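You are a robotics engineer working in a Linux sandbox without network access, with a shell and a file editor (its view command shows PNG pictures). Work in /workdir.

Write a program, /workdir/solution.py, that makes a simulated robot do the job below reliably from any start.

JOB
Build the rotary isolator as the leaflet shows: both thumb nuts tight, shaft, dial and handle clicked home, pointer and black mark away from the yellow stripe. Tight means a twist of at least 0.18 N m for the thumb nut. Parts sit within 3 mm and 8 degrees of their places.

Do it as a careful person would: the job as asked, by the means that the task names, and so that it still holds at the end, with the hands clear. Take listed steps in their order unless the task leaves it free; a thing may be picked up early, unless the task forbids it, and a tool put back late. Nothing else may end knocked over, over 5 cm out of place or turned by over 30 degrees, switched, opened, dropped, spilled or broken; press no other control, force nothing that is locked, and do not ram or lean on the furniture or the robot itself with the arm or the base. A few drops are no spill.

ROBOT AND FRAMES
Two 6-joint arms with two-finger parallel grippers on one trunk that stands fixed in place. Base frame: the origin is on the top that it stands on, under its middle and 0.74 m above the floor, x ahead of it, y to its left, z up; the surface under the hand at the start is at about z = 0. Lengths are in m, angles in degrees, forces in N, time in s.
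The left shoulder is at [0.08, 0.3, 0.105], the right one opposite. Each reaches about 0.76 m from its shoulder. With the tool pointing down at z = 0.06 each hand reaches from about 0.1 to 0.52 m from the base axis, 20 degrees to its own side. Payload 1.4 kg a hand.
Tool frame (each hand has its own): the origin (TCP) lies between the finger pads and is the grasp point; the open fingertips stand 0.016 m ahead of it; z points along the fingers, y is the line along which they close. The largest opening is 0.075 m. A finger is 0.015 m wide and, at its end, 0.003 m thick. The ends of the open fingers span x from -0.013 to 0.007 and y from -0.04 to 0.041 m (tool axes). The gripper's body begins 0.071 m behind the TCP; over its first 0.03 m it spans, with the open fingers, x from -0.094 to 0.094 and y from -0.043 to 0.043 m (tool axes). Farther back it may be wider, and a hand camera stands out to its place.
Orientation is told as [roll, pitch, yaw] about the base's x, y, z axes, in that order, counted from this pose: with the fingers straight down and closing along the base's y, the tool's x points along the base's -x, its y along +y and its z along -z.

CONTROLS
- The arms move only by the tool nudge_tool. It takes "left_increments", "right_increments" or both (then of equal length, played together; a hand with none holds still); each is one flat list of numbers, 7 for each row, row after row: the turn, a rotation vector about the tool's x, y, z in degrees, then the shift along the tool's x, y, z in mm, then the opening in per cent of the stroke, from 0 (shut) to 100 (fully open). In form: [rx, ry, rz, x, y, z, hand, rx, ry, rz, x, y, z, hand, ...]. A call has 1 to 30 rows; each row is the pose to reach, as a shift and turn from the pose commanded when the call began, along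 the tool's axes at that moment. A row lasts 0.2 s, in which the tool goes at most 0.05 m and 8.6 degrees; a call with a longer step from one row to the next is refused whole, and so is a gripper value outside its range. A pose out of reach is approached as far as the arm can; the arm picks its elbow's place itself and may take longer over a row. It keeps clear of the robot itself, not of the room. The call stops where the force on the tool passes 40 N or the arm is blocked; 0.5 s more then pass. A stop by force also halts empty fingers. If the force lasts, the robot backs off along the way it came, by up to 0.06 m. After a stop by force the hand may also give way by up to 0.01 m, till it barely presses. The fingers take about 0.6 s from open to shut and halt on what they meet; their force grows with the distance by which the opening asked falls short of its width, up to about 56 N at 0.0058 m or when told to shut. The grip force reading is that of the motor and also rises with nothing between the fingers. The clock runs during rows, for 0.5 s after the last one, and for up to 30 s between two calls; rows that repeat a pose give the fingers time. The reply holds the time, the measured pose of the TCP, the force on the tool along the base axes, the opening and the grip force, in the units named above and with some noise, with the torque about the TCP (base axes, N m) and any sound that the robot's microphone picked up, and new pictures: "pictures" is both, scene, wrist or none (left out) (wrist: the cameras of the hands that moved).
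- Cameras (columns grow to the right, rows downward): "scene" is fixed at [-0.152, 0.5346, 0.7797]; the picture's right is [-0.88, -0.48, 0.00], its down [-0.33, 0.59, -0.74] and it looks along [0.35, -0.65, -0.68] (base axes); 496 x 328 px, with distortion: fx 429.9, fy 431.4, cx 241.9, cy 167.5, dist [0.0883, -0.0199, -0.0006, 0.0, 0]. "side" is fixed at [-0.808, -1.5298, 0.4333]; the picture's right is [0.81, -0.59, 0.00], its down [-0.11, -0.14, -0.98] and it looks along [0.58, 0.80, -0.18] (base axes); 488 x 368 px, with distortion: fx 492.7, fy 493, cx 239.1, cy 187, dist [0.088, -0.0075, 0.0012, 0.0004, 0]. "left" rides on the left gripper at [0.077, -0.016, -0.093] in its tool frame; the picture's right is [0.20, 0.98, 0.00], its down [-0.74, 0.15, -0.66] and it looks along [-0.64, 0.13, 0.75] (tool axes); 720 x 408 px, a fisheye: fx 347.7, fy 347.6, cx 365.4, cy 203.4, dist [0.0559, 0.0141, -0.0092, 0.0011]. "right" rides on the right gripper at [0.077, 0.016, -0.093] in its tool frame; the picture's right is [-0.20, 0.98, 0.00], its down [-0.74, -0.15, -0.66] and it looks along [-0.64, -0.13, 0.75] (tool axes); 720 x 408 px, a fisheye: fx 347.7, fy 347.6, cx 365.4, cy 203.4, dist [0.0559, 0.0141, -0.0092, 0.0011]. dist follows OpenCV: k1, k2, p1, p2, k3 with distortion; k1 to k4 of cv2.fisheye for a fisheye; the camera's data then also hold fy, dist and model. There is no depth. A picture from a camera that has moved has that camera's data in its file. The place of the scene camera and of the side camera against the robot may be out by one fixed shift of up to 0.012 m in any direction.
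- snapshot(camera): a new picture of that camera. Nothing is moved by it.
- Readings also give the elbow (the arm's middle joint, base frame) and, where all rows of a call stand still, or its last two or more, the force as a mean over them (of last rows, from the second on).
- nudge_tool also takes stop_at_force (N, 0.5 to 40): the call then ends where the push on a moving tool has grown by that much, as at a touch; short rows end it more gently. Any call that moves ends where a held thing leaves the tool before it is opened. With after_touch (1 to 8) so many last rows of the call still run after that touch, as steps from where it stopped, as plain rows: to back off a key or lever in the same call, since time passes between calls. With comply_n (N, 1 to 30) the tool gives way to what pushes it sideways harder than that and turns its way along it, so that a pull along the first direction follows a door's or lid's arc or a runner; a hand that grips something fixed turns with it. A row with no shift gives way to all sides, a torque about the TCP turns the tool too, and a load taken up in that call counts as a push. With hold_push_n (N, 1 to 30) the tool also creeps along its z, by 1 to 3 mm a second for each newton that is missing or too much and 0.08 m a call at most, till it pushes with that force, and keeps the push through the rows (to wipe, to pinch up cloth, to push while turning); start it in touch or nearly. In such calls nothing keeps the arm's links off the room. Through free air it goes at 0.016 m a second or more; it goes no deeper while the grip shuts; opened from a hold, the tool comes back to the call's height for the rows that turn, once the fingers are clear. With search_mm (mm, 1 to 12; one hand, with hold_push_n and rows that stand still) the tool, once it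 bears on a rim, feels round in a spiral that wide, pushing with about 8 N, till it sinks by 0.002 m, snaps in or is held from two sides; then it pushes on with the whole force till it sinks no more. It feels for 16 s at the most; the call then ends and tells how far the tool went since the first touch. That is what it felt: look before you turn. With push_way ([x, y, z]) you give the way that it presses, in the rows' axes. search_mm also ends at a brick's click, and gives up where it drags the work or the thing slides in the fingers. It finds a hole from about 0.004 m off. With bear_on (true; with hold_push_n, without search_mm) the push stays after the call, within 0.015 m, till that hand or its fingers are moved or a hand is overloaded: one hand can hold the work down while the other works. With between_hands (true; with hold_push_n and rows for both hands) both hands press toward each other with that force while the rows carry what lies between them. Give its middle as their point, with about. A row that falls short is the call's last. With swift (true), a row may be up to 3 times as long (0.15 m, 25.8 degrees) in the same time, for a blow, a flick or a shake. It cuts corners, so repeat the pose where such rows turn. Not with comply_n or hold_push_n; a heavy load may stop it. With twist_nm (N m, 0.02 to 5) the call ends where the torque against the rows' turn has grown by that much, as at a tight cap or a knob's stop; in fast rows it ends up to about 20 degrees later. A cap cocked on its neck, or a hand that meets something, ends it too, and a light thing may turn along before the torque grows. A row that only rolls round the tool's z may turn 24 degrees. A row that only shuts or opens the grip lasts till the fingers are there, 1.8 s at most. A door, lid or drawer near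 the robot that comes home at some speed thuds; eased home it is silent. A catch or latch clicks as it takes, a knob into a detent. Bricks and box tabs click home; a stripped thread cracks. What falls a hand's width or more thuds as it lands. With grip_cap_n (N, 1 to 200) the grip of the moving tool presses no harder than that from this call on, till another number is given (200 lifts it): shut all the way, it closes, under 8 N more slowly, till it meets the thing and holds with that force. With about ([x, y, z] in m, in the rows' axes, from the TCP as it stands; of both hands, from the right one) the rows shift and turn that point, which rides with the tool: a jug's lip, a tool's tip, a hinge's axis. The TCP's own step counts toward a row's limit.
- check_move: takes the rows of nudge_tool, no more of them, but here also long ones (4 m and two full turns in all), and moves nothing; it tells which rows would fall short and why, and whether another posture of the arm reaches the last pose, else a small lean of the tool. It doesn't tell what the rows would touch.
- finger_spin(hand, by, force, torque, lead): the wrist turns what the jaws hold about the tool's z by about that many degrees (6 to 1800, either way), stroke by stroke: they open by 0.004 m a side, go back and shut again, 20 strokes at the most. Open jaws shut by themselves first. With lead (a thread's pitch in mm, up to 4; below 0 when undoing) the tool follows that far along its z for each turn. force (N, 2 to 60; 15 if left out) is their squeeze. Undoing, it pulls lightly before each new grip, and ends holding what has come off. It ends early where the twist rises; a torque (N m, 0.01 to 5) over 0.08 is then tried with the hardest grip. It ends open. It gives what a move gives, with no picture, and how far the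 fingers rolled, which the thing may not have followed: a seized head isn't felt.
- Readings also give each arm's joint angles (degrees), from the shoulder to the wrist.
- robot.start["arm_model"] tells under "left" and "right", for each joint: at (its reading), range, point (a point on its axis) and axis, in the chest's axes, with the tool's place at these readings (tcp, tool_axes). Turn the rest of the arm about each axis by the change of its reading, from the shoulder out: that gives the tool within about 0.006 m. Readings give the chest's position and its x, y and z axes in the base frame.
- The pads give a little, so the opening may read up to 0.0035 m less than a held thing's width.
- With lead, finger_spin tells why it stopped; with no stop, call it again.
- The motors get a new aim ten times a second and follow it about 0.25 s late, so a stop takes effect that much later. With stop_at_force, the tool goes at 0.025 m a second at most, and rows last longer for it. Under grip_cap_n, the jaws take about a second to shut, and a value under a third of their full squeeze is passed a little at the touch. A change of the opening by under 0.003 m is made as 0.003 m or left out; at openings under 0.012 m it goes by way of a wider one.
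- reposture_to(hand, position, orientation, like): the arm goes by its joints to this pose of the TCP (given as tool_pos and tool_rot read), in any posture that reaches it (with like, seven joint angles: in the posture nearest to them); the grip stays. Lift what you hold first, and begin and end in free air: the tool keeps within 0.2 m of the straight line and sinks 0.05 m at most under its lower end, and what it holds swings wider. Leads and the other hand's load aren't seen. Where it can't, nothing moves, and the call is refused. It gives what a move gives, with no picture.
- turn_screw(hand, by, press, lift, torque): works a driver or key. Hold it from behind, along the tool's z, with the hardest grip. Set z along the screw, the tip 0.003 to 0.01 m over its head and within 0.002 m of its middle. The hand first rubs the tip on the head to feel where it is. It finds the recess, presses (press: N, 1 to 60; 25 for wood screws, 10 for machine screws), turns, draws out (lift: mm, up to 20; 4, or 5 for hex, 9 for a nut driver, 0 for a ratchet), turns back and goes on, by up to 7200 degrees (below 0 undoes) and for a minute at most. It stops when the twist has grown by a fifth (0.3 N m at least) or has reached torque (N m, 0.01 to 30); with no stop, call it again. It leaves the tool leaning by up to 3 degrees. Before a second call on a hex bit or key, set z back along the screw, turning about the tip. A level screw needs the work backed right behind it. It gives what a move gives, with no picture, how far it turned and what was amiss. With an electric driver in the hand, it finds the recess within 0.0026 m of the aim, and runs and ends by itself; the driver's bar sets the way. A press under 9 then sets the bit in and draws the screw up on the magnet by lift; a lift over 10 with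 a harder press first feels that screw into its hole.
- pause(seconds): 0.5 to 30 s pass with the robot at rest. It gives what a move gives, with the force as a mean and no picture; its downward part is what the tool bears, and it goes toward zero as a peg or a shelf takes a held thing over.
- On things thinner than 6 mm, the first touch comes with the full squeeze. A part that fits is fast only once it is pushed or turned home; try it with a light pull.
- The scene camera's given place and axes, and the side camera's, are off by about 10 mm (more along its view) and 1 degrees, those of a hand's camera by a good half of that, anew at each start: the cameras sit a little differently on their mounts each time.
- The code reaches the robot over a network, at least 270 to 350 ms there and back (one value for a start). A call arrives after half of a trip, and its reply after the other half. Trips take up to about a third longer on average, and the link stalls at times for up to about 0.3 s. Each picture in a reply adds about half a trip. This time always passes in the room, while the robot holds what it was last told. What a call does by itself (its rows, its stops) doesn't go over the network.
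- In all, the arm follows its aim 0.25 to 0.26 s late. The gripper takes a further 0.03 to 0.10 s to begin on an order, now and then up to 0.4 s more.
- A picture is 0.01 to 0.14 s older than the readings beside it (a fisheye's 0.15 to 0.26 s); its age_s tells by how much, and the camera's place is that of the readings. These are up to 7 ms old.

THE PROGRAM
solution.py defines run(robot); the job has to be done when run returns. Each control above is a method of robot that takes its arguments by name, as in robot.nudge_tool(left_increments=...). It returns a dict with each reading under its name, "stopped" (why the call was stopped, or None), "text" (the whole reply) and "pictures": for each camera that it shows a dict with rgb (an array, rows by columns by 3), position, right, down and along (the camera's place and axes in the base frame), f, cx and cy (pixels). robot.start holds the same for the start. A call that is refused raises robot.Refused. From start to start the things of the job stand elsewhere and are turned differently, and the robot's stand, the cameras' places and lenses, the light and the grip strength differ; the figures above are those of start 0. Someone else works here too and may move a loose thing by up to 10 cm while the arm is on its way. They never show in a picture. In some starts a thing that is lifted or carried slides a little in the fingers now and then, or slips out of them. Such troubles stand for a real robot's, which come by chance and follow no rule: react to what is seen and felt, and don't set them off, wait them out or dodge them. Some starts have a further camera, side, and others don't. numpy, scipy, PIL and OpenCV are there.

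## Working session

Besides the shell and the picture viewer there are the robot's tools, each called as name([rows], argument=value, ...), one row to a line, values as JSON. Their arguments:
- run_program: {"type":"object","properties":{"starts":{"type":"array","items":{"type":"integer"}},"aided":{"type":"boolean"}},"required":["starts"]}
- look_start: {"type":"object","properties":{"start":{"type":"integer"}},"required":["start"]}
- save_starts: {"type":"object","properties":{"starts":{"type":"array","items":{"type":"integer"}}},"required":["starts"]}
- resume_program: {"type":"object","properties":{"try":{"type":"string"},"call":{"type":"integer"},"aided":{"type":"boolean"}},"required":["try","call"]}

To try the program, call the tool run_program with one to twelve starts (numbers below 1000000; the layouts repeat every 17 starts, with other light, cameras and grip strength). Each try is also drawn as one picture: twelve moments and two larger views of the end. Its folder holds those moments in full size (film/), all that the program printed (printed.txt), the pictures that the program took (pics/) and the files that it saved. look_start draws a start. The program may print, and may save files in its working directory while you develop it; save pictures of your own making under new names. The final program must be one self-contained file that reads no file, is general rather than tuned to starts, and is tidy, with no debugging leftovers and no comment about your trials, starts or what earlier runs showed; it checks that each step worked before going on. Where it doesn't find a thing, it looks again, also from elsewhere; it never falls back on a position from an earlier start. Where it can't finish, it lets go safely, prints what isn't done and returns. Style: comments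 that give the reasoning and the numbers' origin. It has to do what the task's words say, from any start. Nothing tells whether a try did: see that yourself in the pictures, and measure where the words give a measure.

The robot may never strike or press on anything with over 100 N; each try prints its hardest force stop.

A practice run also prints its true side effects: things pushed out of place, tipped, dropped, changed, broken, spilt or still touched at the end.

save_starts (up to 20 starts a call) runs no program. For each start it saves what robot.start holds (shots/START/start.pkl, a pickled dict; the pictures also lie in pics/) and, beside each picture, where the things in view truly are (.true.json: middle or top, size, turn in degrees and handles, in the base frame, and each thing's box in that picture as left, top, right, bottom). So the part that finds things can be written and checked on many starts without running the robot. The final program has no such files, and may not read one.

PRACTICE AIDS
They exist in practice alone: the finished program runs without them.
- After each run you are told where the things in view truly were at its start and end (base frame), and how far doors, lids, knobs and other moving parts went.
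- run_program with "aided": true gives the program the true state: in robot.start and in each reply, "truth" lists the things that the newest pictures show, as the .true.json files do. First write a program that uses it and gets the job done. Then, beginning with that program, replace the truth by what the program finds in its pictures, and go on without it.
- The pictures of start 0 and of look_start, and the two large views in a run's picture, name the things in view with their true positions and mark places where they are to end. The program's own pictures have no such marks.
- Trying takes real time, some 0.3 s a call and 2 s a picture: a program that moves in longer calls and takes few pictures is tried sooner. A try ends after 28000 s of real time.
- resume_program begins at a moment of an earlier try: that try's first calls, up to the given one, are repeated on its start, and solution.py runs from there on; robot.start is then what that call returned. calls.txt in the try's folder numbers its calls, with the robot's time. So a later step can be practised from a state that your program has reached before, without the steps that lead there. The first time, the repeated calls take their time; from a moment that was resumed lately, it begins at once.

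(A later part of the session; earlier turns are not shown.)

```bash
cd /workdir/dev/src; cat d_picture.py
```

```text
# --------------------------------------------------------------------------- pictures

class Lens:
    """OpenCV's fisheye model of a hand camera."""

    def __init__(self, data):
        self.focal, self.centre = np.array([data["f"], data["fy"]]), np.array([data["cx"], data["cy"]])
        self.k, self.size = np.array(data["dist"]), np.array(data["rgb"].shape[1::-1])

    def stretch(self, angle):
        a2, k = angle * angle, self.k
        return 1 + a2 * (k[0] + a2 * (k[1] + a2 * (k[2] + a2 * k[3])))

    def project(self, points):
        radius = np.hypot(points[..., 0], points[..., 1]) + 1e-9
        angle = np.minimum(np.arctan2(radius, points[..., 2]), 1.5)
        return points[..., :2] * (angle * self.stretch(angle) / radius)[..., None] * self.focal + self.centre

    def rays(self, pixels):
        flat = (np.asarray(pixels, float) - self.centre) / self.focal
        angle = radius = norm(flat) + 1e-9
        for _ in range(6):
            angle = radius / self.stretch(angle)
        return np.concatenate([flat * (np.sin(angle) / radius)[..., None], np.cos(angle)[..., None]], -1)

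    def shows(self, pixels, border=3):
        return ((pixels > border) & (pixels < self.size - 1 - border)).all(-1)


# A colour is the logarithms of red/green, blue/green and brightness, less those of the table
# nearby, which takes out light and colour cast.  Listed are middle and spread of each paint.
COLOURS = {
    "white": ((0.20, 0.15, 0.15), (0.14, 0.14, 0.35)), "grey": ((0.17, 0.18, -0.15), (0.14, 0.14, 0.35)),
    "black": ((0.17, 0.16, -1.00), (0.16, 0.16, 0.45)), "ink": ((0.30, 0.10, -0.70), (0.25, 0.25, 0.80)),
    "brown": ((0.60, -0.10, -0.60), (0.22, 0.22, 0.50)), "red": ((1.15, 0.15, -0.55), (0.50, 0.20, 0.55)),
    "orange": ((0.75, -0.75, -0.30), (0.28, 0.45, 0.55)), "copper": ((0.75, -0.60, -0.40), (0.35, 0.45, 0.70)),
    "blue": ((-0.10, 0.40, -0.25), (0.18, 0.18, 0.45)), "yellow": ((0.35, -0.80, -0.20), (0.20, 0.40, 0.50)),
    "rivet": ((0.25, 0.10, 0.10), (0.20, 0.20, 0.60)), "brass": ((0.40, -0.50, -0.50), (0.30, 0.40, 0.80)),
}
PAD = 70                                        # pixels round the maps, for shifted look-ups
EDGE_WAYS = 8


def sample(image, pixels, how=cv2.INTER_LINEAR):
    pixels = pixels.astype(np.float32)
    return cv2.remap(image, pixels[..., 0], pixels[..., 1], how, borderMode=cv2.BORDER_REPLICATE)


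class Picture:
    """A hand camera's picture with maps of its colours and of its edges by direction."""

    def __init__(self, data):
        self.lens, self.rgb = Lens(data), data["rgb"].astype(np.float32)
        smooth = cv2.GaussianBlur(self.rgb, (0, 0), 0.8)
        logs = np.log(smooth + 12)
        tint, light = logs[..., ::2] - logs[..., 1:2], logs.mean(2)
        # Under any cast the table has some 20 % more green than it has red and blue.
        green = (tint.sum(2) < -0.2) & (np.abs(tint[..., 0] - tint[..., 1]) < 0.45) & (light > 4.3)
        tint -= np.median(tint[green], axis=0) if green.sum() > 500 else -0.2
        self.table = (norm(tint) < 0.11) & (light > 3.9)
        weight = cv2.resize(self.table.astype(np.float32), None, fx=0.125, fy=0.125, interpolation=cv2.INTER_AREA)
        lit = cv2.resize(light * self.table, weight.shape[::-1], interpolation=cv2.INTER_AREA)
        usual = lit.sum() / (weight.sum() + 1e-6)
        nearby = (cv2.GaussianBlur(lit, (0, 0), 4) + 0.02 * usual) / (cv2.GaussianBlur(weight, (0, 0), 4) + 0.02)
        self.colours = np.dstack([tint, light - cv2.resize(nearby, light.shape[::-1])])
        gx, gy = cv2.Sobel(smooth, -1, 1, 0) / 8, cv2.Sobel(smooth, -1, 0, 1) / 8
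        xx, xy, yy = (gx * gx).sum(2), (gx * gy).sum(2), (gy * gy).sum(2)
        self.layers = {}
        ways = np.arange(EDGE_WAYS) * np.pi / EDGE_WAYS
        across = [np.sqrt(np.maximum(c * c * xx + 2 * c * s * xy + s * s * yy, 0))
                  for c, s in zip(np.cos(ways).tolist(), np.sin(ways).tolist())]
        for k in range(EDGE_WAYS):
            sharp = cv2.dilate(np.maximum(across[k] - across[k - EDGE_WAYS // 2], 0), np.ones((2, 2)))
            self.layers[k] = np.pad(sharp / (sharp + 5), PAD, constant_values=0.2)

    def likeness(self, colour):
        """How well each pixel matches a paint, 0 to 1."""
        if colour not in self.layers:
            middle, spread = np.float32(COLOURS[colour])
            off = (((self.colours - middle) / spread) ** 2).sum(2)
            self.layers[colour] = np.pad(~self.table / (1 + (off / 3) ** 2), PAD, constant_values=0.3)
        return self.layers[colour][PAD:-PAD, PAD:-PAD]

    def look_up(self, keys, pixels, shifts):
        """Mean of the named maps at the pixels, for each shift of them all."""
        width = self.rgb.shape[1] + 2 * PAD
        cells, moves = (pixels.round().astype(int) + PAD) @ [1, width], shifts @ [1, width]
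        total = np.zeros(len(shifts))
        for key in np.unique(keys).tolist():
            if key not in self.layers:
                self.likeness(key)
            total += self.layers[key].ravel()[cells[keys == key, None] + moves].sum(0)
        return total / max(len(keys), 1)

    def edges_near(self, pixels, normals, reach):
        """Offset along each normal to the likeliest edge within reach, and its contrast."""
        steps = np.arange(-reach - 1.5, reach + 1.51, 0.5)
        line = pixels[:, None] + steps[:, None] * normals[:, None]
        beside = normals[:, None, ::-1] * [-1, 1]
        profile = sum(sample(self.rgb, line + a * beside, cv2.INTER_CUBIC) for a in (-1.5, -0.5, 0.5, 1.5)) / 4
        slope = norm(profile[:, 3:] + profile[:, 2:-1] - profile[:, 1:-2] - profile[:, :-3]) / 2
        steps = (steps[3:] + steps[:-3]) / 2
        peak = (slope[:, 1:-1] >= slope[:, 2:]) & (slope[:, 1:-1] > slope[:, :-2])
        merit = peak * np.sqrt(slope[:, 1:-1]) * np.exp(-0.5 * (steps[1:-1] / (0.6 * reach)) ** 2)
        best, row = merit.argmax(1) + 1, np.arange(len(pixels))
        a, b, c = slope[row, best - 1], slope[row, best], slope[row, best + 1]
        found = merit.max(1) > 0
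        return found * (steps[best] + 0.25 * (a - c) / np.minimum(a - 2 * b + c, -1e-6)), found * b


class Sight:
    """What a picture should show of a shape that stands at `view` in the camera's frame.
    `hidden` tells which points of that frame other things cover."""

    def __init__(self, picture, shape, view, hidden, most=500):
        self.picture, self.shape, self.view, self.hidden = picture, shape, view, hidden
        eye = invert(view)[:3, 3]
        edges, skin = shape.edges_seen_from(eye), shape.skin_seen_from(eye)
        skin = skin[shape.skin_colours[skin] != "steel"]        # steel mirrors what is round it
        edges = edges[::len(edges) // most + 1]
        skin = skin[shape.marked[skin] | (np.arange(len(skin)) % (2 * len(skin) // most + 1) == 0)]
        points = place(view, np.vstack([shape.points[edges], shape.skin[skin]]))
        clear = picture.lens.shows(picture.lens.project(points))
        clear[clear] = ~hidden(points[clear])
        self.edges, self.skin = edges[clear[:len(edges)]], skin[clear[len(edges):]]
        self.share, self.shows_marks = len(self.edges) / max(len(edges), 1), shape.marked[self.skin].sum() > 3

    def outline(self, view):
        """Edge points in the camera's frame, their pixels and the edges' normals there."""
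        points = place(view, self.shape.points[self.edges])
        pixels = self.picture.lens.project(points)
        way = self.picture.lens.project(points + 0.1 * self.shape.ways[self.edges] @ view[:3, :3].T) - pixels
        return points, pixels, way[:, ::-1] * [1, -1] / (norm(way)[:, None] + 1e-9)

    def merits(self, view, shifts):
        """Agreement of edges, of the body's colour and of the marks, for each shift in pixels."""
        picture, shape, limit = self.picture, self.shape, self.picture.lens.size - 1
        _, pixels, normals = self.outline(view)
        ways = (np.arctan2(normals[:, 1], normals[:, 0]) * EDGE_WAYS / np.pi).round().astype(int) % EDGE_WAYS
        edges = picture.look_up(ways, pixels.clip(0, limit), shifts)
        pixels = picture.lens.project(place(view, shape.skin[self.skin])).clip(0, limit)
        colours, marked = shape.skin_colours[self.skin], shape.marked[self.skin]
        body = picture.look_up(colours[~marked], pixels[~marked], shifts) if (~marked).sum() > 3 else edges + 0.1
        marks = picture.look_up(colours[marked], pixels[marked], shifts) if self.shows_marks else 0.8 * body
        return edges, body, marks

    def slide(self, view, reach):
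        """The best of the views shifted across the picture by up to `reach` pixels, with its merit."""
        best, reach = np.zeros(2, int), min(int(reach), PAD - 5)
        for span, step in ((reach, 3), (2, 1)) if reach > 6 else ((reach, 1),):
            line = np.arange(-(span // step), span // step + 1) * step
            shifts = best + np.stack(np.meshgrid(line, line), -1).reshape(-1, 2)
            edges, body, marks = self.merits(view, shifts)
            merit = 0.5 * edges + 0.35 * body + 0.15 * marks
            best = shifts[merit.argmax()]
        middle = self.outline(view)[1].mean(0)
        a, b = self.picture.lens.rays([middle, middle + best])
        moved = pose(at=(b - a) * norm(place(view, self.shape.points[self.edges]).mean(0))) @ view
        return merit.max(), moved

    def rates(self, view, points, pixels, directions):
        """Motion of the pixels along these directions for each part of a twist of the shape."""
        project = self.picture.lens.project
        pull = np.stack([((project(points + 0.01 * a) - pixels) * directions).sum(1) / 0.01 for a in view[:3, :3].T], 1)
        return np.c_[pull, np.cross(self.shape.points[self.edges], pull)]


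class Fit:
    """A pose fitted to the edges of a picture, from `start`, drawn toward `expected` as the
    covariance says.  `offset` and `noise` are what the edges alone tell, against `expected`."""

    def __init__(self, sight, start, expected, covariance, reaches=(5, 4, 3, 2, 2)):
        view, stiffness = start, np.linalg.inv(covariance)
        self.merit = self.edge_merit = self.body_merit = self.mark_merit = 0.0
        for turn, reach in enumerate(reaches):
            if turn in (0, 3):
                sight = Sight(sight.picture, sight.shape, view, sight.hidden)
            if len(sight.edges) < 15:
                return
            points, pixels, normals = sight.outline(view)
            off, contrast = sight.picture.edges_near(pixels, normals, reach)
            rates, lone = sight.rates(view, points, pixels, normals), self.lone(pixels, normals)
            trust, scale = lone * contrast ** 2 / (contrast ** 2 + 50), max(0.35, reach / 5)
            offset, step = untwist(invert(expected) @ view), np.zeros(6)
            for _ in range(4):
                weight = trust / (1 + ((off - rates @ step) / scale) ** 2) / (2 * scale) ** 2
                information, pull = (rates.T * weight) @ rates, (rates.T * weight) @ off
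                step = np.linalg.solve(information + stiffness, pull - stiffness @ offset)
            view = view @ twist(step)
        loose = np.linalg.inv(information + np.diag(spreads(100, 60) ** -2))
        self.view, self.sight, self.expected = view, sight, expected
        self.offset = offset + step + loose @ (pull - information @ step)
        # Errors along one edge go together, and the shapes are true to about 0.1 mm.
        ray = view[:3, :3].T @ view[:3, 3]
        self.noise = 3 * loose + np.diag(spreads(0.08, 0.15) ** 2)
        self.noise[:3, :3] += np.outer(ray, ray) * 0.003 ** 2
        self.edge_merit = (trust * np.exp(-(off - rates @ step) ** 2)).sum() / max(lone.sum(), 1)
        _, self.body_merit, self.mark_merit = (m[0] for m in sight.merits(view, np.zeros((1, 2), int)))
        self.merit = 0.5 * self.edge_merit + 0.3 * self.body_merit + 0.2 * self.mark_merit

    @staticmethod
    def lone(pixels, normals):
        """Edge points with no parallel edge so near that the two would blur into one."""
        a, b = cKDTree(pixels).query_pairs(4.0, output_type="ndarray").T
        apart = np.abs(((pixels[a] - pixels[b]) * normals[a]).sum(1))
        beside = np.abs(((pixels[a] - pixels[b]) * normals[b]).sum(1))
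        close = (np.abs((normals[a] * normals[b]).sum(1)) > 0.95) & (np.minimum(apart, beside) > 0.7) & (apart < 2.3)
        out = np.ones(len(pixels), bool)
        out[a[close]] = out[b[close]] = False
        return out


class FingerOutline:
    """The edges of the open fingers that their own camera sees, as measured in pictures; they
    stand in for a Shape, to find where the camera sits on the hand."""

    LINES = (((5.1, 0, 16), (5.6, 3, 17.2)), ((5.6, 3, 17.2), (5.8, 7.8, -11)), ((5.8, 7.8, -11), (6, 21.8, -45)),
             ((5.1, 0, 16), (6.3, 3.15, -50)), ((5.1, 0, 16), (-6.7, 0.3, 16)),
             ((-6.7, 0.3, 16), (-28.7, 1, -9)), ((-28.7, 1, -9), (-52.3, 2.8, -35)))

    def __init__(self, opening):
        lines = [(np.array(line) + [0, opening / 2 - 0.3, 0]) * [1, s, 1] for line in self.LINES for s in (1, -1)]
        rows = [(p, (b - a) / norm(b - a)) for a, b in lines for p in along(a, b, 2.0)]
        self.points, self.ways = map(np.array, zip(*rows))
        self.skin = np.array([(5.7, s * (opening / 2 + 3.5), z) for z in range(-30, 0, 3) for s in (1, -1)])
        self.skin_colours, self.marked = np.full(len(self.skin), "black"), np.zeros(len(self.skin), bool)

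    def edges_seen_from(self, eye):
        return np.arange(len(self.points))

    def skin_seen_from(self, eye):
        return np.arange(len(self.skin))
```

```bash
cd /workdir/dev/src; cat e_world.py
```

```text
# --------------------------------------------------------------------------- what is where

class Belief:
    """A Kalman filter over the arms' errors and the things' poses.  The values stay with their
    owners; a pose is corrected by a twist in its own frame."""

    def __init__(self):
        self.covariance, self.slots = np.zeros((0, 0)), {}

    def add(self, owner, name, spread):
        size = len(self.covariance)
        self.slots[owner, name] = np.arange(size, size + len(spread))
        self.covariance = np.pad(self.covariance, (0, len(spread)))
        self.loosen(owner, name, np.diag(spread ** 2))

    def loosen(self, owner, name, more, keep=1.0):
        """Keep this share of what ties a value down, and add to its uncertainty."""
        slots = self.slots[owner, name]
        self.covariance[slots] *= keep
        self.covariance[:, slots] *= keep
        self.covariance[np.ix_(slots, slots)] += more

    def turn(self, owner, name, by):
        """Tell a pose's uncertainty anew after its frame has been turned."""
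        slots, change = self.slots[owner, name], adjoint(invert(by))
        self.covariance[slots] = change @ self.covariance[slots]
        self.covariance[:, slots] = self.covariance[:, slots] @ change.T

    def rates(self, parts):
        """A measurement's dependence on all values, from its dependence on some."""
        out = np.zeros((6, len(self.covariance)))
        for key, block in parts.items():
            out[:, self.slots[key]] = block
        return out

    def spread_of(self, rates):
        return rates @ self.covariance @ rates.T

    def surprise(self, rates, offset, noise):
        return offset @ np.linalg.solve(self.spread_of(rates) + noise, offset)

    def correct(self, rates, offset, noise):
        gain = np.linalg.solve(self.spread_of(rates) + noise, rates @ self.covariance).T
        self.covariance -= gain @ rates @ self.covariance
        self.covariance = (self.covariance + self.covariance.T) / 2
        change = gain @ offset
        for (owner, name), slots in self.slots.items():
            value = getattr(owner, name)
            if value is not None:
                setattr(owner, name, value + change[slots] if value.ndim == 1 else value @ twist(change[slots]))


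class Thing:
    """A part or an obstacle.  Its pose counts from its parent: the table (None), the arm that
    holds it, or the base that it is built onto.  A thing not found has no pose."""

    def __init__(self, kind, shape, at=None):
        self.kind, self.shape, self.pose = kind, shape, at
        self.parent, self.seen, self.misses, self.tried, self.sought = None, 0, 0, [], False
        self.last = np.zeros(3)                 # where it was before it went missing

    @property
    def world(self):
        if self.parent is None:
            return self.pose
        return (self.parent.tool if isinstance(self.parent, Arm) else self.parent.world) @ self.pose

    @property
    def middle(self):
        return place(self.world, self.shape.middle[None])[0]


def upright_spread(at, mm, degrees):
    """Covariance of a pose whose spreads are told along the world's axes."""
    axes = np.kron(np.eye(2), at[:3, :3].T)
    return axes @ np.diag(spreads(mm, degrees) ** 2) @ axes.T


def match(sight, expected, covariance, start=None):
    """Fit a shape whose pose is only roughly known.  Its outline is first slid over the picture,
    at each size and turn that the covariance allows and that would move it by some pixels."""
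    start = expected if start is None else start
    points, pixels, _ = sight.outline(start)
    root = np.linalg.cholesky(covariance)
    moves = np.stack([sight.rates(start, points, pixels, way) @ root for way in np.eye(2)])
    drift = moves.mean(1, keepdims=True)
    _, warps, ways = np.linalg.svd((moves - drift).reshape(-1, 6) / len(pixels) ** 0.5, full_matrices=False)
    counts = np.minimum(warps[:3] // 1.2, (4, 2, 1))
    reach = 3 + 3 * norm(drift).max()
    tries = []
    for amounts in itertools.product(*(np.arange(-n, n + 1) * 2.4 / (n + 0.5) for n in counts)):
        view = start @ twist(root @ (np.array(amounts) @ ways[:3]))
        was, now = (place(v, sight.shape.points[sight.edges]).mean(0) for v in (start, view))
        tries.append(sight.slide(pose(at=was * norm(now) / norm(was) - now) @ view, reach))
    tries.sort(key=lambda t: -t[0])
    return max((Fit(sight, view, expected, 2 * covariance) for _, view in tries[:2]), key=lambda f: f.merit)


PARTS = ["base", "shaft", "brown deck", "black deck", "grey deck", "end plate", "dial", "handle",
         "cam", "cam", "cam", "bridge", "bridge", "bridge", "nut", "nut"]
# By how much a part may be turned about its upright axis and still be the same.
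PERIOD = {"shaft": np.pi, "cam": np.pi, "bridge": np.pi, "end plate": np.pi, "nut": np.pi / 6}
# Turns that leave a part's outline the same, so that only its marks tell them apart.
LIKE_TURNS = {"base": 2, "brown deck": 2, "black deck": 2, "grey deck": 2, "handle": 2, "dial": 4}
# What a search goes by: a part's main paint, the height of that paint and its narrow width.
PAINT = {"base": ("blue", 6, 90), "shaft": ("white", 5, 20), "brown deck": ("brown", 10, 56),
         "black deck": ("black", 10, 56), "grey deck": ("grey", 10, 56), "end plate": ("white", 6, 56),
         "dial": ("orange", 24, 56), "handle": ("red", 15, 38), "cam": ("white", 8, 19),
         "bridge": ("copper", 6, 10), "nut": ("black", 9, 26)}
GOOD_FIT = 0.55                                 # true fits have a merit of 0.6 to 0.95

CELL = 3.0                                      # the chart of the table
CHART = np.stack(np.meshgrid(np.arange(-200, 800, CELL), np.arange(-850, 700, CELL), [0.0]), -1)[:, :, 0]
# The leaflet is an A-frame 420 wide and 265 high that leans back by 193 from its front edge.
LEAFLET = Solids([[(x, y, z) for x in (-210, 210) for y, z in ((0, 0), (193, 0), (193, 265), (180, 265))]])
FINGER_OUTLINE_OPENING = 70.0


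class World:
    """What the hand cameras have found out about the things, the table and the arms."""

    def __init__(self, robot):
        self.arms = [Arm(robot, "right"), Arm(robot, "left")]
        self.things = [Thing(kind, SHAPES[kind]) for kind in PARTS]
        self.base, self.leaflet = self.things[0], None
        self.belief, self.glimpses, self.fences = Belief(), [], np.zeros((0, 3))
        self.table = np.zeros(CHART.shape[:2], bool)
        for arm in self.arms:
            # Readings are 2 to 6 degrees and some millimetres off, the camera 6 mm and half a degree.
            self.belief.add(arm, "errors", np.r_[[2.5 * DEG] * 6, 0.004, 0.004, 0.012, 0.012, spreads(8, 1.2)])
            self.belief.add(arm, "mount", spreads((4.5, 4.5, 7), 0.45))
            self.belief.add(arm, "rest", spreads(*self.REST))
            arm.finger_fits = 0
        for thing in self.things:
            self.belief.add(thing, "pose", spreads(1, 1))

    REST = (1.1, 0.32)                          # mm and degrees that the error model leaves over

    def put(self, thing, parent, at, mm, degrees):
        """Give a thing a new parent and pose, known this well along the parent's axes."""
        thing.parent, thing.pose, thing.misses = parent, at, 0
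        self.belief.loosen(thing, "pose", upright_spread(at, mm, degrees), keep=0)

    def found(self):
        return [t for t in self.things if t.pose is not None]

    def missing(self):
        return [t for t in self.things if t.pose is None]

    # ---- following known things

    def expect(self, arm, thing):
        """A thing's pose in the arm's camera, and how that depends on the filter's values."""
        in_hand = thing.pose if thing.parent is arm else invert(arm.tool) @ thing.world
        view = invert(arm.mount) @ in_hand
        parts = {(thing, "pose"): np.eye(6), (arm, "mount"): -adjoint(invert(view))}
        if thing.parent is not arm:
            parts[arm, "rest"] = -adjoint(invert(in_hand))
            parts[arm, "errors"] = parts[arm, "rest"] @ arm.sensitivity()
        if thing.parent is self.base:
            parts[self.base, "pose"] = adjoint(invert(thing.pose))
        return view, self.belief.rates(parts)

    def cover(self, arm, but=None, grow=0.4):
        """A test of which points of the camera's frame the fingers or other things hide."""
        camera = arm.tool @ arm.mount
        others = [(t.shape, invert(t.world) @ camera) for t in self.found() if t is not but]
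        if self.leaflet is not None:
            others.append((LEAFLET, invert(self.leaflet) @ camera))

        def hidden(points):
            out = fingers_hide(arm.mount[:3, 3], place(arm.mount, points), arm.opening, 1.0)
            rays = points / norm(points)[:, None]
            for shape, into in others:
                middle = (shape.middle - into[:3, 3]) @ into[:3, :3]
                near = np.flatnonzero(~out & (middle @ middle - (rays @ middle) ** 2 < (shape.radius + 2) ** 2))
                if len(near):
                    # Ending the sight lines short keeps things that only touch from hiding each other.
                    ends = points[near] - 4 * grow * rays[near]
                    out[near] = shape.hides(into[:3, 3], place(into, ends), grow)
            return out
        return hidden

    def take_in(self, arm, data):
        """Use a new picture: let the arm's leftover error fade with the way moved, learn the
        camera's mount from the fingers, and correct every known thing in view."""
        picture = Picture(data)
        kept = np.exp(-norm(arm.q - arm.q_looked) / 0.8) * 0.99
        arm.rest, arm.q_looked = twist(untwist(arm.rest) * kept), arm.q
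        self.belief.loosen(arm, "rest", np.diag(spreads(*self.REST) ** 2) * (1 - kept ** 2), kept)
        if arm.finger_fits < 2 and arm.opening > FINGER_OUTLINE_OPENING:
            self.find_mount(arm, picture)
        self.fits = {}
        for thing in sorted(self.found(), key=lambda t: (t.parent is not arm, -t.shape.radius)):
            if thing.parent is arm or not isinstance(thing.parent, Arm):
                self.follow(arm, picture, thing)
        return picture

    def find_mount(self, arm, picture):
        view = invert(arm.mount)
        rates = self.belief.rates({(arm, "mount"): -adjoint(arm.mount)})
        sight = Sight(picture, FingerOutline(arm.opening), view, lambda p: np.zeros(len(p), bool))
        fit = match(sight, view, self.belief.spread_of(rates))
        self.log("fingers", arm.side, fit)
        if fit.edge_merit > 0.5:
            self.belief.correct(rates, fit.offset, fit.noise)
            arm.finger_fits += 1

    def follow(self, arm, picture, thing):
        view, rates = self.expect(arm, thing)
        middle = place(view, thing.shape.middle[None])[0]
        if norm(middle) > 520 or middle[2] < 0:
            return
        sight = Sight(picture, thing.shape, view, self.cover(arm, thing))
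        if len(sight.edges) < 25 or sight.share < (0.2 if thing.parent or thing is self.base else 0.55):
            return
        doubt = self.belief.spread_of(rates) + np.diag(spreads(0.2, 0.3) ** 2)
        fit = match(sight, view, doubt)
        turn = self.better_turn(thing, fit)
        if turn:
            thing.pose = thing.pose @ shift(yaw=turn)
            self.belief.turn(thing, "pose", shift(yaw=turn))
            view, rates = self.expect(arm, thing)
            fit = Fit(sight, fit.view @ shift(yaw=turn), view, 2 * self.belief.spread_of(rates))
        surprise = self.belief.surprise(rates, fit.offset, fit.noise) if fit.merit else np.inf
        self.log(thing.kind, arm.side, fit, surprise, sight.share)
        # Parts in the fingers or on the base lie in shadow, where their edges are fainter.
        if fit.merit > GOOD_FIT + (0 if thing.parent else 0.06) and fit.edge_merit > 0.45 and surprise < 45:
            self.belief.correct(rates, fit.offset, fit.noise)
            self.fits[thing], thing.misses = fit, 0
            thing.seen += 1
        elif sight.share > 0.6 and np.trace(doubt[:3, :3]) < 12 ** 2:
            thing.misses += 1

    @staticmethod
    def better_turn(thing, fit):
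        """The turn of a loose part, if any, at which its marks fit clearly better."""
        count = LIKE_TURNS.get(thing.kind, 1)
        if thing.parent is not None or count == 1 or fit.edge_merit < 0.45:
            return 0
        merits = []
        for k in range(count):
            view = fit.view @ shift(yaw=k * 2 * np.pi / count)
            sight = Sight(fit.sight.picture, thing.shape, view, fit.sight.hidden)
            edges, _, marks = sight.merits(view, np.zeros((1, 2), int))
            merits.append(edges[0] + marks[0] if sight.shows_marks else np.nan)
        if np.isnan(merits[0]) or np.nanmax(merits) < merits[0] + 0.2:
            return 0
        return np.nanargmax(merits) * 2 * np.pi / count

    def refind(self, arm, picture, thing, mm, degrees):
        """Try a thing that a picture did not confirm once more, as if it had shifted this far."""
        if thing not in self.fits:
            before = self.belief.covariance.copy()
            self.belief.loosen(thing, "pose", np.diag(spreads(mm, degrees) ** 2))
            self.follow(arm, picture, thing)
            if thing not in self.fits:
                self.belief.covariance = before
        return thing in self.fits

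    # ---- finding things

    def charted(self, arm, camera, z=0.0):
        """Pixels of the chart's cells at this height, and which of them the camera has in view."""
        points = place(invert(camera), CHART + [0, 0, z])
        pixels, reach = arm.lens.project(points), norm(points)
        return pixels, arm.lens.shows(pixels) & (reach < 650) & (camera[2, 3] > 0.42 * reach)

    def finger_mask(self, arm):
        mask = np.zeros(arm.lens.size[::-1], np.uint8)
        for corners, side in itertools.product(FINGER.corner_sets, (1, -1)):
            points = place(invert(arm.mount), (corners + [0, arm.opening / 2, 0]) * [1, side, 1])
            cv2.fillConvexPoly(mask, cv2.convexHull(arm.lens.project(points).astype(np.int32)), 1)
        return cv2.dilate(mask, np.ones((13, 13)))

    def leads(self, arm, picture, kind):
        """Places on the table where a patch of the kind's paint lies, ringed by bare table."""
        paint, height, width = PAINT[kind]
        pixels, shown = self.charted(arm, arm.tool @ arm.mount, height)
        shown &= sample(self.finger_mask(arm), pixels, cv2.INTER_NEAREST) == 0
        likeness = picture.likeness(paint)
        if kind == "base":
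            likeness = np.maximum(likeness, 0.6 * picture.likeness("black"))
        patch = cv2.GaussianBlur(sample(likeness.astype(np.float32), pixels) * shown, (0, 0), 0.33 * width / CELL)
        bare = np.where(shown, sample(picture.table.astype(np.float32), pixels), np.float32(0.5))
        size = np.ptp(SHAPES[kind].corners[:, :2], axis=0).max() / CELL
        ring = cv2.GaussianBlur(bare, (0, 0), size)
        merit = patch * np.minimum(ring / 0.55, 1) ** 2
        shown &= norm(CHART - (arm.tool @ arm.mount)[:3, 3]) < 520
        rows, columns = np.nonzero((merit == cv2.dilate(merit, np.ones((int(size), int(size))))) & (merit > 0.2) & shown)
        spots = CHART[rows, columns][np.argsort(-merit[rows, columns])]
        return spots[self.vacant(spots)][:6]

    def vacant(self, spots):
        """Which spots on the table nothing known stands on."""
        known = [(t.shape, t.world) for t in self.found() if not isinstance(t.parent, Arm)] + [(LEAFLET, self.leaflet)]
        return np.all([np.ones(len(spots))] + [shape.distance(place(invert(at), spots + 3 * UP)) > 6
                                               for shape, at in known if at is not None], axis=0)

    @staticmethod
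    def credit(fit):
        """How likely a fit is a part, above 1 for a true one.  Bare table has to show round its
        outline, as it doesn't round a piece of another part or a drawing on the leaflet."""
        if fit.edge_merit < 0.5 or fit.body_merit < 0.42:
            return 0.0
        picture, back = fit.sight.picture, invert(fit.view)
        _, pixels, normals = fit.sight.outline(fit.view)
        beside = np.vstack([pixels + 3.5 * normals, pixels - 3.5 * normals])
        beside = beside[~fit.sight.shape.hides(back[:3, 3], place(back, 2000 * picture.lens.rays(beside)))]
        bare = sample(picture.table.astype(np.float32), beside[None]).mean() if len(beside) else 0.0
        return fit.merit + 0.5 * min(bare, 0.85) - 0.25 * max(0.9 - fit.sight.share, 0)

    def try_at(self, arm, picture, thing, spot):
        """Best fit of a thing standing about at the spot, at any turn; returns fit and pose."""
        into, hidden = invert(arm.tool @ arm.mount), self.cover(arm, thing)
        period, step = PERIOD.get(thing.kind, 2 * np.pi), 12 * DEG if thing.shape.radius > 35 else 15 * DEG
        reach = (6 + 0.3 * thing.shape.radius) * arm.lens.focal[0] / norm(place(into, spot[None])[0])
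        tries = []
        for yaw in np.arange(0, period - 1e-6, step):
            at = shift(*spot[:2], yaw=yaw)
            sight = Sight(picture, thing.shape, into @ at, hidden, most=200)
            if sight.share > 0.6 and len(sight.edges) > 20:
                tries.append((*sight.slide(into @ at, reach), at))
        results = []
        for merit, view, at in sorted(tries, key=lambda t: -t[0])[:3]:
            if merit > 0.3:
                foot = (invert(into) @ view)[:3, 3]
                at[:2, 3] = (foot - (foot - invert(into)[:3, 3]) * foot[2] / (foot[2] - invert(into)[2, 3]))[:2]
                self.put(thing, None, at, (4, 4, 0.15), (0.1, 0.1, 7))
                view, rates = self.expect(arm, thing)
                sight = Sight(picture, thing.shape, view, hidden)
                if len(sight.edges) > 20:
                    # The lead came from this very picture, so only size and tilt are in doubt.
                    sure = self.belief.spread_of(rates)
                    across = np.c_[np.cross(view[:3, :3].T @ view[:3, 3] / norm(view[:3, 3]), np.eye(3)), np.zeros((3, 3))]
                    sure -= sure @ across.T @ np.linalg.solve(across @ sure @ across.T + 16 * np.eye(3), across @ sure)
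                    results.append((match(sight, view, sure), at))
        thing.pose = None
        return max(results, key=lambda r: r[0].merit, default=(None, None))

    def search(self, arm, picture):
        """Look in a picture for the things that are missing.  Where several kinds would fit one
        spot, the likeliest takes it."""
        finds = []
        for kind, thing in {t.kind: t for t in self.missing()}.items():
            for spot in self.leads(arm, picture, kind):
                fit, at = self.try_at(arm, picture, thing, spot)
                if fit is not None:
                    finds.append((self.credit(fit), kind, fit, at))
                    self.log("new " + kind, arm.side, fit, finds[-1][0], spot=spot)
        for credit, kind, fit, at in sorted(finds, key=lambda find: -find[0]):
            thing = next((t for t in self.missing() if t.kind == kind), None)
            if credit > 1 and thing is not None and self.vacant(at[None, :3, 3])[0]:
                self.put(thing, None, at, (60, 60, 0.15), (0.1, 0.1, 30))
                view, rates = self.expect(arm, thing)
                self.belief.correct(rates, untwist(invert(view) @ fit.expected @ twist(fit.offset)), fit.noise)
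                self.fits[thing], thing.seen, thing.sought = fit, 1, False

    def glimpse(self, arm, picture, anew=True):
        """Chart a picture's bare table; while the calibration is young, all earlier ones anew."""
        clear = self.finger_mask(arm) == 0
        self.glimpses.append((arm, arm.q, (clear * (1 + picture.table)).astype(np.uint8)))
        if anew:
            self.table, self.viewed = np.zeros((2,) + CHART.shape[:2], bool)
        for arm, q, mask in self.glimpses[0 if anew else -1:]:
            pixels, shown = self.charted(arm, arm.tool_at(q) @ invert(arm.rest) @ arm.mount)
            state = sample(mask, pixels, cv2.INTER_NEAREST) * shown
            self.viewed |= state > 0
            self.table |= cv2.morphologyEx((state == 2).astype(np.uint8), cv2.MORPH_OPEN, np.ones((9, 9))) > 0
        # The table is convex and the arms stand on it.  Beyond its edges walls and cupboards may
        # rise, so the edges are fences, except those behind the robot.
        hull = ConvexHull(np.vstack([CHART[self.table], [a.shoulder for a in self.arms]])[:, :2])
        self.fences = hull.equations[hull.equations[:, 0] > -0.35]
        self.on_table = (CHART[::2, ::2, :2] @ hull.equations[:, :2].T + hull.equations[:, 2]).max(2) < -15

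    def find_leaflet(self):
        """The leaflet is a 420 mm front edge with bare table before it and none behind."""
        covered = (self.viewed & ~self.table)[::2, ::2] & self.on_table
        chart = covered.astype(np.float32) - self.table[::2, ::2]
        x, y = np.meshgrid(*[np.arange(-45, 46) * 2 * CELL] * 2)
        best = (0.0,)
        for yaw in np.arange(-180, 180, 2) * DEG:
            u, v = x * np.cos(yaw) + y * np.sin(yaw), y * np.cos(yaw) - x * np.sin(yaw)
            behind = (np.abs(u) < 210) & (v > 0) & (v < 70)
            before = (np.abs(u) < 250) & (v < 0) & (v > -40)
            beside = (np.abs(u) > 210) & (np.abs(u) < 260) & (v > 0) & (v < 25)
            template = (behind / behind.sum() - (before | beside) / (before | beside).sum()).astype(np.float32)
            merit = cv2.filter2D(chart, -1, template, borderType=cv2.BORDER_CONSTANT)
            row, column = np.unravel_index(merit.argmax(), merit.shape)
            best = max(best, (merit[row, column], *CHART[2 * row, 2 * column, :2], yaw))
        self.log("leaflet", None, None, best)
        if best[0] > 1.1:                       # 2 is a perfect match, and 1 one side of it
            self.leaflet = shift(best[1], best[2], yaw=best[3])

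    def log(self, *a, **k):
        pass
```

```bash
cd /workdir/dev/src; cat f_moves.py
```

```text
# --------------------------------------------------------------------------- moving about

FAR = 30.0                                      # gaps beyond this are not worked out
LINK_RADIUS = 48.0
SPOTS = CHART[::12, ::12].reshape(-1, 3)
# The robot's own fixtures: the camera pole at the origin, and each arm's plate and column.
FIXTURES = Solids([np.vstack([raised(oval(105, sides=8), 0, 60), raised(oval(70, x=-60, sides=8), 450)])]
                  + [raised(outline + [60, y], foot, top) for y in (-300, 300) for outline, foot, top in
                     ((rect(72, 200), 0, 5), (oval(80, sides=8), 0, 70), (oval(104, sides=8), 70, 135))])


class Trouble(Exception):
    """A step did not work; the state of things has been noted, so it can be tried anew."""


class Mover(World):
    """Plans and makes moves that keep clear of everything known."""

    def __init__(self, robot):
        super().__init__(robot)
        self.robot, self.surveyed = robot, False
        self.random = np.random.default_rng(0)
        # Postures with the hand up and its camera looking down, to choose views and detours from.
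        low, high = np.array([[-125, -50, 40, -20, 30, -115], [125, 60, 150, 85, 150, 115]]) * DEG
        for arm in self.arms:
            q = self.random.uniform(low, high, (100000, 6))
            tool = in_lots(arm.tool_at, q, 5000)
            camera = tool @ arm.mount
            arm.park = arm.home
            arm.postures = q[(camera[:, 2, 2] < -0.72) & (camera[:, 2, 3] < 370) & (tool[:, 2, 3] > 110)]
        for arm in self.arms:
            self.glimpse(arm, self.take_in(arm, robot.start["pictures"][arm.side]))

    def other(self, arm):
        return self.arms[arm is self.arms[0]]

    @staticmethod
    def links(arm, q):
        """Points along upper arm, forearm and wrist."""
        pivots = place(arm.foot, arm.chain(arm.true_joints(q))[1])
        share = np.array([0.25, 0.5, 0.75, 1.0])[:, None]
        return np.concatenate([pivots[..., i, None, :] * (1 - share) + pivots[..., i + 1, None, :] * share
                               for i in range(1, 5)], -2)

    @staticmethod
    def hand_gap(in_hand, shape, opening):
        """Gap between the gripper and a shape at each of these poses in the tool's frame."""
        gap = np.full(len(in_hand), FAR)
        near = hand_distance(place(in_hand, shape.middle[None])[:, 0], opening) < shape.radius + FAR
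        if near.any():
            tips = hand_points(opening)
            tips = tips[tips[:, 2] > -12]
            gap[near] = np.minimum(hand_distance(place(in_hand[near], shape.hull_points), opening).min(1),
                                   shape.distance(place(invert(in_hand[near]), tips)).min(1))
        return np.minimum(gap, FAR)

    @staticmethod
    def part_gap(poses, shape, other):
        """Gap between a shape at each of these poses in another's frame, and that other."""
        gap = np.full(len(poses), FAR)
        near = other.distance(place(poses, shape.middle[None])[:, 0]) < shape.radius + FAR
        if near.any():
            gap[near] = np.minimum(other.distance(place(poses[near], shape.hull_points)).min(1),
                                   shape.distance(place(invert(poses[near]), other.hull_points)).min(1))
        return np.minimum(gap, FAR)

    @staticmethod
    def own_gap(arm, q, opening):
        """Gap of a hand to the robot's fixtures and to its own shoulder.  The robot's check of
        moves keeps the camera 55 mm from the upper arm's axis, and the palm 80 mm from the front
        of the shoulder; it goes by the readings."""
        gripper = hand_points(opening)
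        gripper, true = gripper[gripper[:, 0] < 10][::3], arm.tool_at(q)
        tool, pivots, _ = arm.chain(q)
        points = place(tool, np.vstack([arm.mount[:3, 3], gripper])) - pivots[:, 1:2]
        bone = pivots[:, 2:3] - pivots[:, 1:2]
        off = norm(points - bone * np.clip((points * bone).sum(-1, keepdims=True) / norm(bone[0]) ** 2, 0, 1))
        front = arm.shoulder + (pivots[:, 1] - pivots[:, 0]) * [2.2, 2.2, 0] + 112 * UP
        return np.min([off[:, 0] - 52, off[:, 1:].min(1) - 35,
                       norm(place(tool, np.array([[-37.0, 0, -66]]))[:, 0] - front) - 76,
                       FIXTURES.distance(place(true, gripper)).min(1) - 3,
                       FIXTURES.distance((true @ arm.mount)[:, :3, 3]) - 18], axis=0)

    def room_gap(self, arm, q, opening, load=None, parked=False):
        """Gap of the arm to the robot, and to the leaflet and the fences less 10 mm for what the
        chart may be off.  The other arm counts as it stands, or as parked."""
        tools, gaps = arm.tool_at(q), [self.own_gap(arm, q, opening)]
        hand, links = place(tools, hand_points(opening)[::3]), self.links(arm, q)
        if load is not None:
            part = place(tools @ load[1], load[0].hull_points[::6])
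            gaps.append(FIXTURES.distance(part + 2 * UP).min(1))
            hand = np.concatenate([hand, part], 1)
        other = self.other(arm)
        stands = other.park if parked else other.q
        theirs = cKDTree(np.vstack([self.links(other, stands), place(other.tool_at(stands), hand_points(STROKE)[::3])]))
        gaps += [theirs.query(hand[:, ::4])[0].min(1) - LINK_RADIUS - 10, theirs.query(links)[0].min(1) - 2 * LINK_RADIUS - 10]
        for points, radius in ((hand, 10), (links, LINK_RADIUS + 10)):
            gaps.append(-(points[..., :2] @ self.fences[:, :2].T + self.fences[:, 2]).max((1, 2)) - radius)
            if self.leaflet is not None:
                gaps.append(LEAFLET.distance(place(invert(self.leaflet), points)).min(1) - radius)
        if not self.surveyed:
            # Until the table is known, stay over the height of any part and near the shoulder.
            gaps += [hand[..., 2].min(1) - 115, 370 - norm(hand[..., :2] - arm.shoulder[:2]).max(1)]
        return np.min(gaps, axis=0)

    def things_gap(self, tools, opening, ignore=(), load=None):
        """Gap of the gripper, and of its load (shape, pose in hand), to the things."""
        gap = np.full(len(tools), FAR)
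        for thing in self.found():
            if thing not in ignore and not isinstance(thing.parent, Arm):
                at = thing.world
                gap = np.minimum(gap, self.hand_gap(invert(tools) @ at, thing.shape, opening))
                if load is not None:
                    gap = np.minimum(gap, self.part_gap(invert(at) @ tools @ load[1], load[0], thing.shape))
        return gap

    def gap(self, arm, q):
        """Gap of the arm as it is, with what it holds, to everything."""
        if len(q) > LOT:
            return in_lots(lambda some: self.gap(arm, some), q)
        load = arm.held and (arm.held.shape, arm.held.pose)
        tools, lowest = arm.tool_at(q), hand_points(arm.opening)
        if load:
            lowest = np.vstack([lowest, place(load[1], load[0].corners)])
        return np.min([self.room_gap(arm, q, arm.opening, load), self.things_gap(tools, arm.opening, (), load),
                       place(tools, lowest)[..., 2].min(1)], axis=0)

    def route(self, arm, goal, start=None, margin=14.0):
        """Corners of a free way to a posture, or None.  It goes straight in the joints if it
        can, else back along the fingers, across and in, else round by some raised posture."""
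        start = arm.q if start is None else start
        ends = np.array([start, goal])
        end_gaps, end_places = self.gap(arm, ends), arm.tool_at(ends)[:, :3, 3]
        known = {}

        def free(a, b):
            key = a.tobytes() + b.tobytes()
            if key not in known:
                q = arm.between(a, b, pace=0.4)
                # Near either end the way may be as narrow as it is there.
                away = norm(arm.tool_at(q)[:, None, :3, 3] - end_places)
                needed = end_gaps - 1.5 + 0.1 * np.maximum(away - 30, 0) + np.clip(-end_gaps, 0, 0.4 * away)
                needed = np.minimum(needed.min(1), margin)
                known[key] = all((self.gap(arm, q[k::3]) >= needed[k::3]).all() for k in range(min(3, len(q))))
            return known[key]

        def raised_by(q, height):
            goal = shift(z=max(height - 55, 0)) @ arm.tool_at(q) @ shift(z=-min(height, 55))
            return arm.solve(goal, q, turn_weight=20.0)[0] if height else q

        heights = (0, 25, 55, 90, 130)
        outs, ins = ([raised_by(q, h) for h in heights] for q in ends)
        pairs = sorted(itertools.product(range(len(heights)), repeat=2), key=sum)
        ways = [[outs[i], ins[j]] for i, j in pairs]
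        detours = arm.postures[np.argsort(norm(arm.postures - start) + norm(arm.postures - goal))[:300]]
        detours = detours[self.gap(arm, detours) > margin][::3][:25]
        ways += [[outs[i], via, ins[j]] for i, j in ((1, 1), (3, 1), (1, 3), (3, 3), (0, 0)) for via in detours]
        refusals = 0
        for way in ways:
            corners = [start] + way + [goal]
            corners = [start] + [b for a, b in zip(corners, corners[1:]) if a is not b and norm(a - b) > 0]
            if refusals < 12 and all(free(a, b) for a, b in zip(corners, corners[1:])):
                if self.allowed(arm, corners):
                    return corners
                refusals += 1
        return None

    def accepts(self, arm, goal):
        """Whether the robot would let the tool go to this pose, coming from well outside."""
        q = arm.solve(goal)[0]
        outside = [np.r_[p[0], arm.home[1:5], p[5]] for p in (arm.q, q)]
        outside[1][0] = np.clip(q[0], -50 * DEG, 50 * DEG)
        return not self.near_robot(arm, q[None]) or self.allowed(arm, [arm.q, *outside, q], "another posture")

    @staticmethod
    def near_robot(arm, q):
        hand = place(arm.tool_at(q), BODY_POINTS)
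        return min(norm(hand[..., :2] - spot).min() for spot in (arm.shoulder[:2], np.zeros(2))) < 125

    def allowed(self, arm, corners, or_else="every row"):
        """Whether the robot's own check passes the way; it is asked only near the robot."""
        q = np.vstack([arm.between(a, b) for a, b in zip(corners, corners[1:])] or corners)
        if not self.near_robot(arm, q):
            return True
        rows = arm.rows(arm.chain(q[::-(len(q) // 30 + 1)][::-1])[0])
        try:
            reply = self.robot.check_move(**{f"{arm.side}_increments": rows.round(3).ravel().tolist()})
        except self.robot.Refused:
            return True
        self.log("check", None, None, reply["text"][:200])
        return "every row is in reach" in reply["text"] or or_else in reply["text"]

    def follow_route(self, arm, corners, look=False, **options):
        """Go along the corners, resting a row at each so that the lagging arm does not cut it."""
        legs = [arm.between(a, b) for a, b in zip(corners, corners[1:])] or [corners[0][None]]
        path = np.vstack([np.vstack([leg, leg[-1:]]) for leg in legs])
        return self.step(arm, path, look=look, **options)

    def step(self, arm, path, look=False, still=0, **options):
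        """Run a path, with a picture at its end if asked; that has to wait for the arm to rest."""
        if not arm.play(path, max(still, 2 * look), look, **options):
            raise Trouble(f"the {arm.side} arm was stopped: {arm.reply['stopped']}")
        if look:
            return self.take_in(arm, arm.reply["pictures"][arm.side])

    def look(self, arm):
        return self.step(arm, arm.q[None], look=True)

    def rest(self, arm):
        """Park an arm out of the other's way."""
        if norm(arm.q - arm.park) > 3 * DEG:
            corners = self.route(arm, arm.park)
            if corners:
                self.follow_route(arm, corners)

    def choose_park(self, arm):
        """A raised posture on the arm's own side, well clear of everything."""
        choice = np.vstack([arm.home, arm.postures])
        hand = place(arm.tool_at(choice), BODY_POINTS)
        aside = (hand[..., 1] * np.sign(arm.shoulder[1])).min(1) > 210
        choice = choice[aside & (norm(hand[..., :2] - arm.shoulder[:2]).min(1) > 130)]
        arm.park = choice[np.argmax(np.minimum(self.gap(arm, choice), 28) - norm(choice - arm.home))]

    def view(self, arm, spots, worth, farthest=460.0):
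        """Take a picture from the posture that shows most of what the spots are worth.
        Returns it and which spots it shows."""
        mask = cv2.dilate(self.finger_mask(arm), np.ones((41, 41)))

        def sharpness(q):
            cameras = arm.tool_at(q) @ arm.mount
            points = place(invert(cameras), spots)
            pixels, reach = arm.lens.project(points), norm(points)
            shown = arm.lens.shows(pixels, 45) & (reach < farthest) & (cameras[:, 2:3, 3] > 0.62 * reach)
            return (shown & (sample(mask, pixels, cv2.INTER_NEAREST) == 0)) * (1.3 - 0.6 * reach / farthest)

        merit = in_lots(lambda q: sharpness(q) @ worth, arm.postures) * (1 - 0.05 * norm(arm.postures - arm.q))
        order = np.argsort(-merit)
        for group in np.array_split(order, 10):
            group = group[(merit[group] > 0) & (self.gap(arm, arm.postures[group]) > 18)]
            for i in group[:3]:
                corners = self.route(arm, arm.postures[i])
                if corners:
                    return self.follow_route(arm, corners, look=True), sharpness(arm.postures[i:i + 1])[0] > 0
        return None, None

    def survey(self, wanted, worth, arms, pictures):
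        """Look over the table until `wanted()` holds, each time at what is worth most of the
        SPOTS; their worth falls as they are seen."""
        nearer = np.argmin([norm(SPOTS - arm.shoulder) for arm in self.arms], axis=0)
        own = {arm: nearer == i for i, arm in enumerate(self.arms)}
        arm = arms[0]
        for _ in range(pictures):
            if wanted():
                break
            beyond = (SPOTS[:, :2] @ self.fences[:, :2].T + self.fences[:, 2]).max(1) > 100
            arm = max(arms, key=lambda a: (worth * ~beyond)[own[a]].sum() * (2 if a is arm else 1))
            if self.surveyed:
                self.rest(self.other(arm))
            keep = worth > 0.01 * worth.max()
            picture, shown = self.view(arm, SPOTS[keep], (worth * np.where(beyond, 0.3, 1))[keep])
            if picture is None:
                worth[own[arm]] *= 0.3
                continue
            worth[np.flatnonzero(keep)[shown]] *= 0.12
            self.drop_doubtful()
            self.search(arm, picture)
            self.glimpse(arm, picture, anew=not self.surveyed)
        return wanted()

    def within_reach(self):
        """Worth of the SPOTS for a search of the whole table."""
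        reach = np.min([norm(SPOTS - arm.shoulder) for arm in self.arms], axis=0)
        return np.clip((620 - reach) / 150, 0, 1) * np.clip((SPOTS[:, 0] + 80) / 160, 0, 1)

    def leave_leaflet(self, arm):
        """A hand may start under the leaflet's sloping board.  It then first draws out along the
        board without turning, as any other move could catch it."""
        if self.leaflet is None:
            return
        way = self.leaflet[:3, 0] * np.sign((invert(self.leaflet) @ arm.tool)[0, 3])
        tools = pose(at=np.outer(np.arange(0, 160, 10), way)) @ arm.tool
        gaps = LEAFLET.distance(place(invert(self.leaflet) @ tools, hand_points(arm.opening))).min(1)
        self.log("leave", None, None, gaps)
        for tool in tools[np.argmax(gaps > 45):0:-1] if gaps[0] < 30 else []:
            path = arm.line(tool, 10.0)
            if path is not None:
                self.step(arm, path, still=1)
                break

    def explore(self):
        """Find the leaflet and the parts.  One arm goes first: the other stays where it is until
        the leaflet, which may stand right beside it, is on the chart."""
        worth = self.within_reach()
        for pictures in (6, 2, 2):
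            self.survey(lambda: False, worth, self.arms[:1], pictures)
            self.find_leaflet()
            if self.leaflet is not None:
                break
        self.leave_leaflet(self.arms[1])
        self.survey(lambda: False, worth, self.arms[::-1], 3)
        self.survey(lambda: not self.missing() and all(t.seen > 1 for t in self.things if t.shape.radius > 40),
                    worth, self.arms[::-1], 10)
        self.find_leaflet()
        self.surveyed = True
        for arm in self.arms:
            self.choose_park(arm)

    def look_for(self, wanted, around):
        """Search round a place, then everywhere."""
        near = np.exp(-0.5 * (norm(SPOTS - around * [1, 1, 0]) / 80) ** 2)
        return self.survey(wanted, near, self.arms, 4) or self.survey(wanted, self.within_reach(), self.arms, 12)

    def drop_doubtful(self, misses=2):
        """A loose thing that pictures fail to show where it should be is missing again."""
        for thing in self.found():
            if thing.parent is None and thing.misses >= min(misses, thing.seen):
                thing.last, thing.pose = thing.pose[:3, 3], None
```

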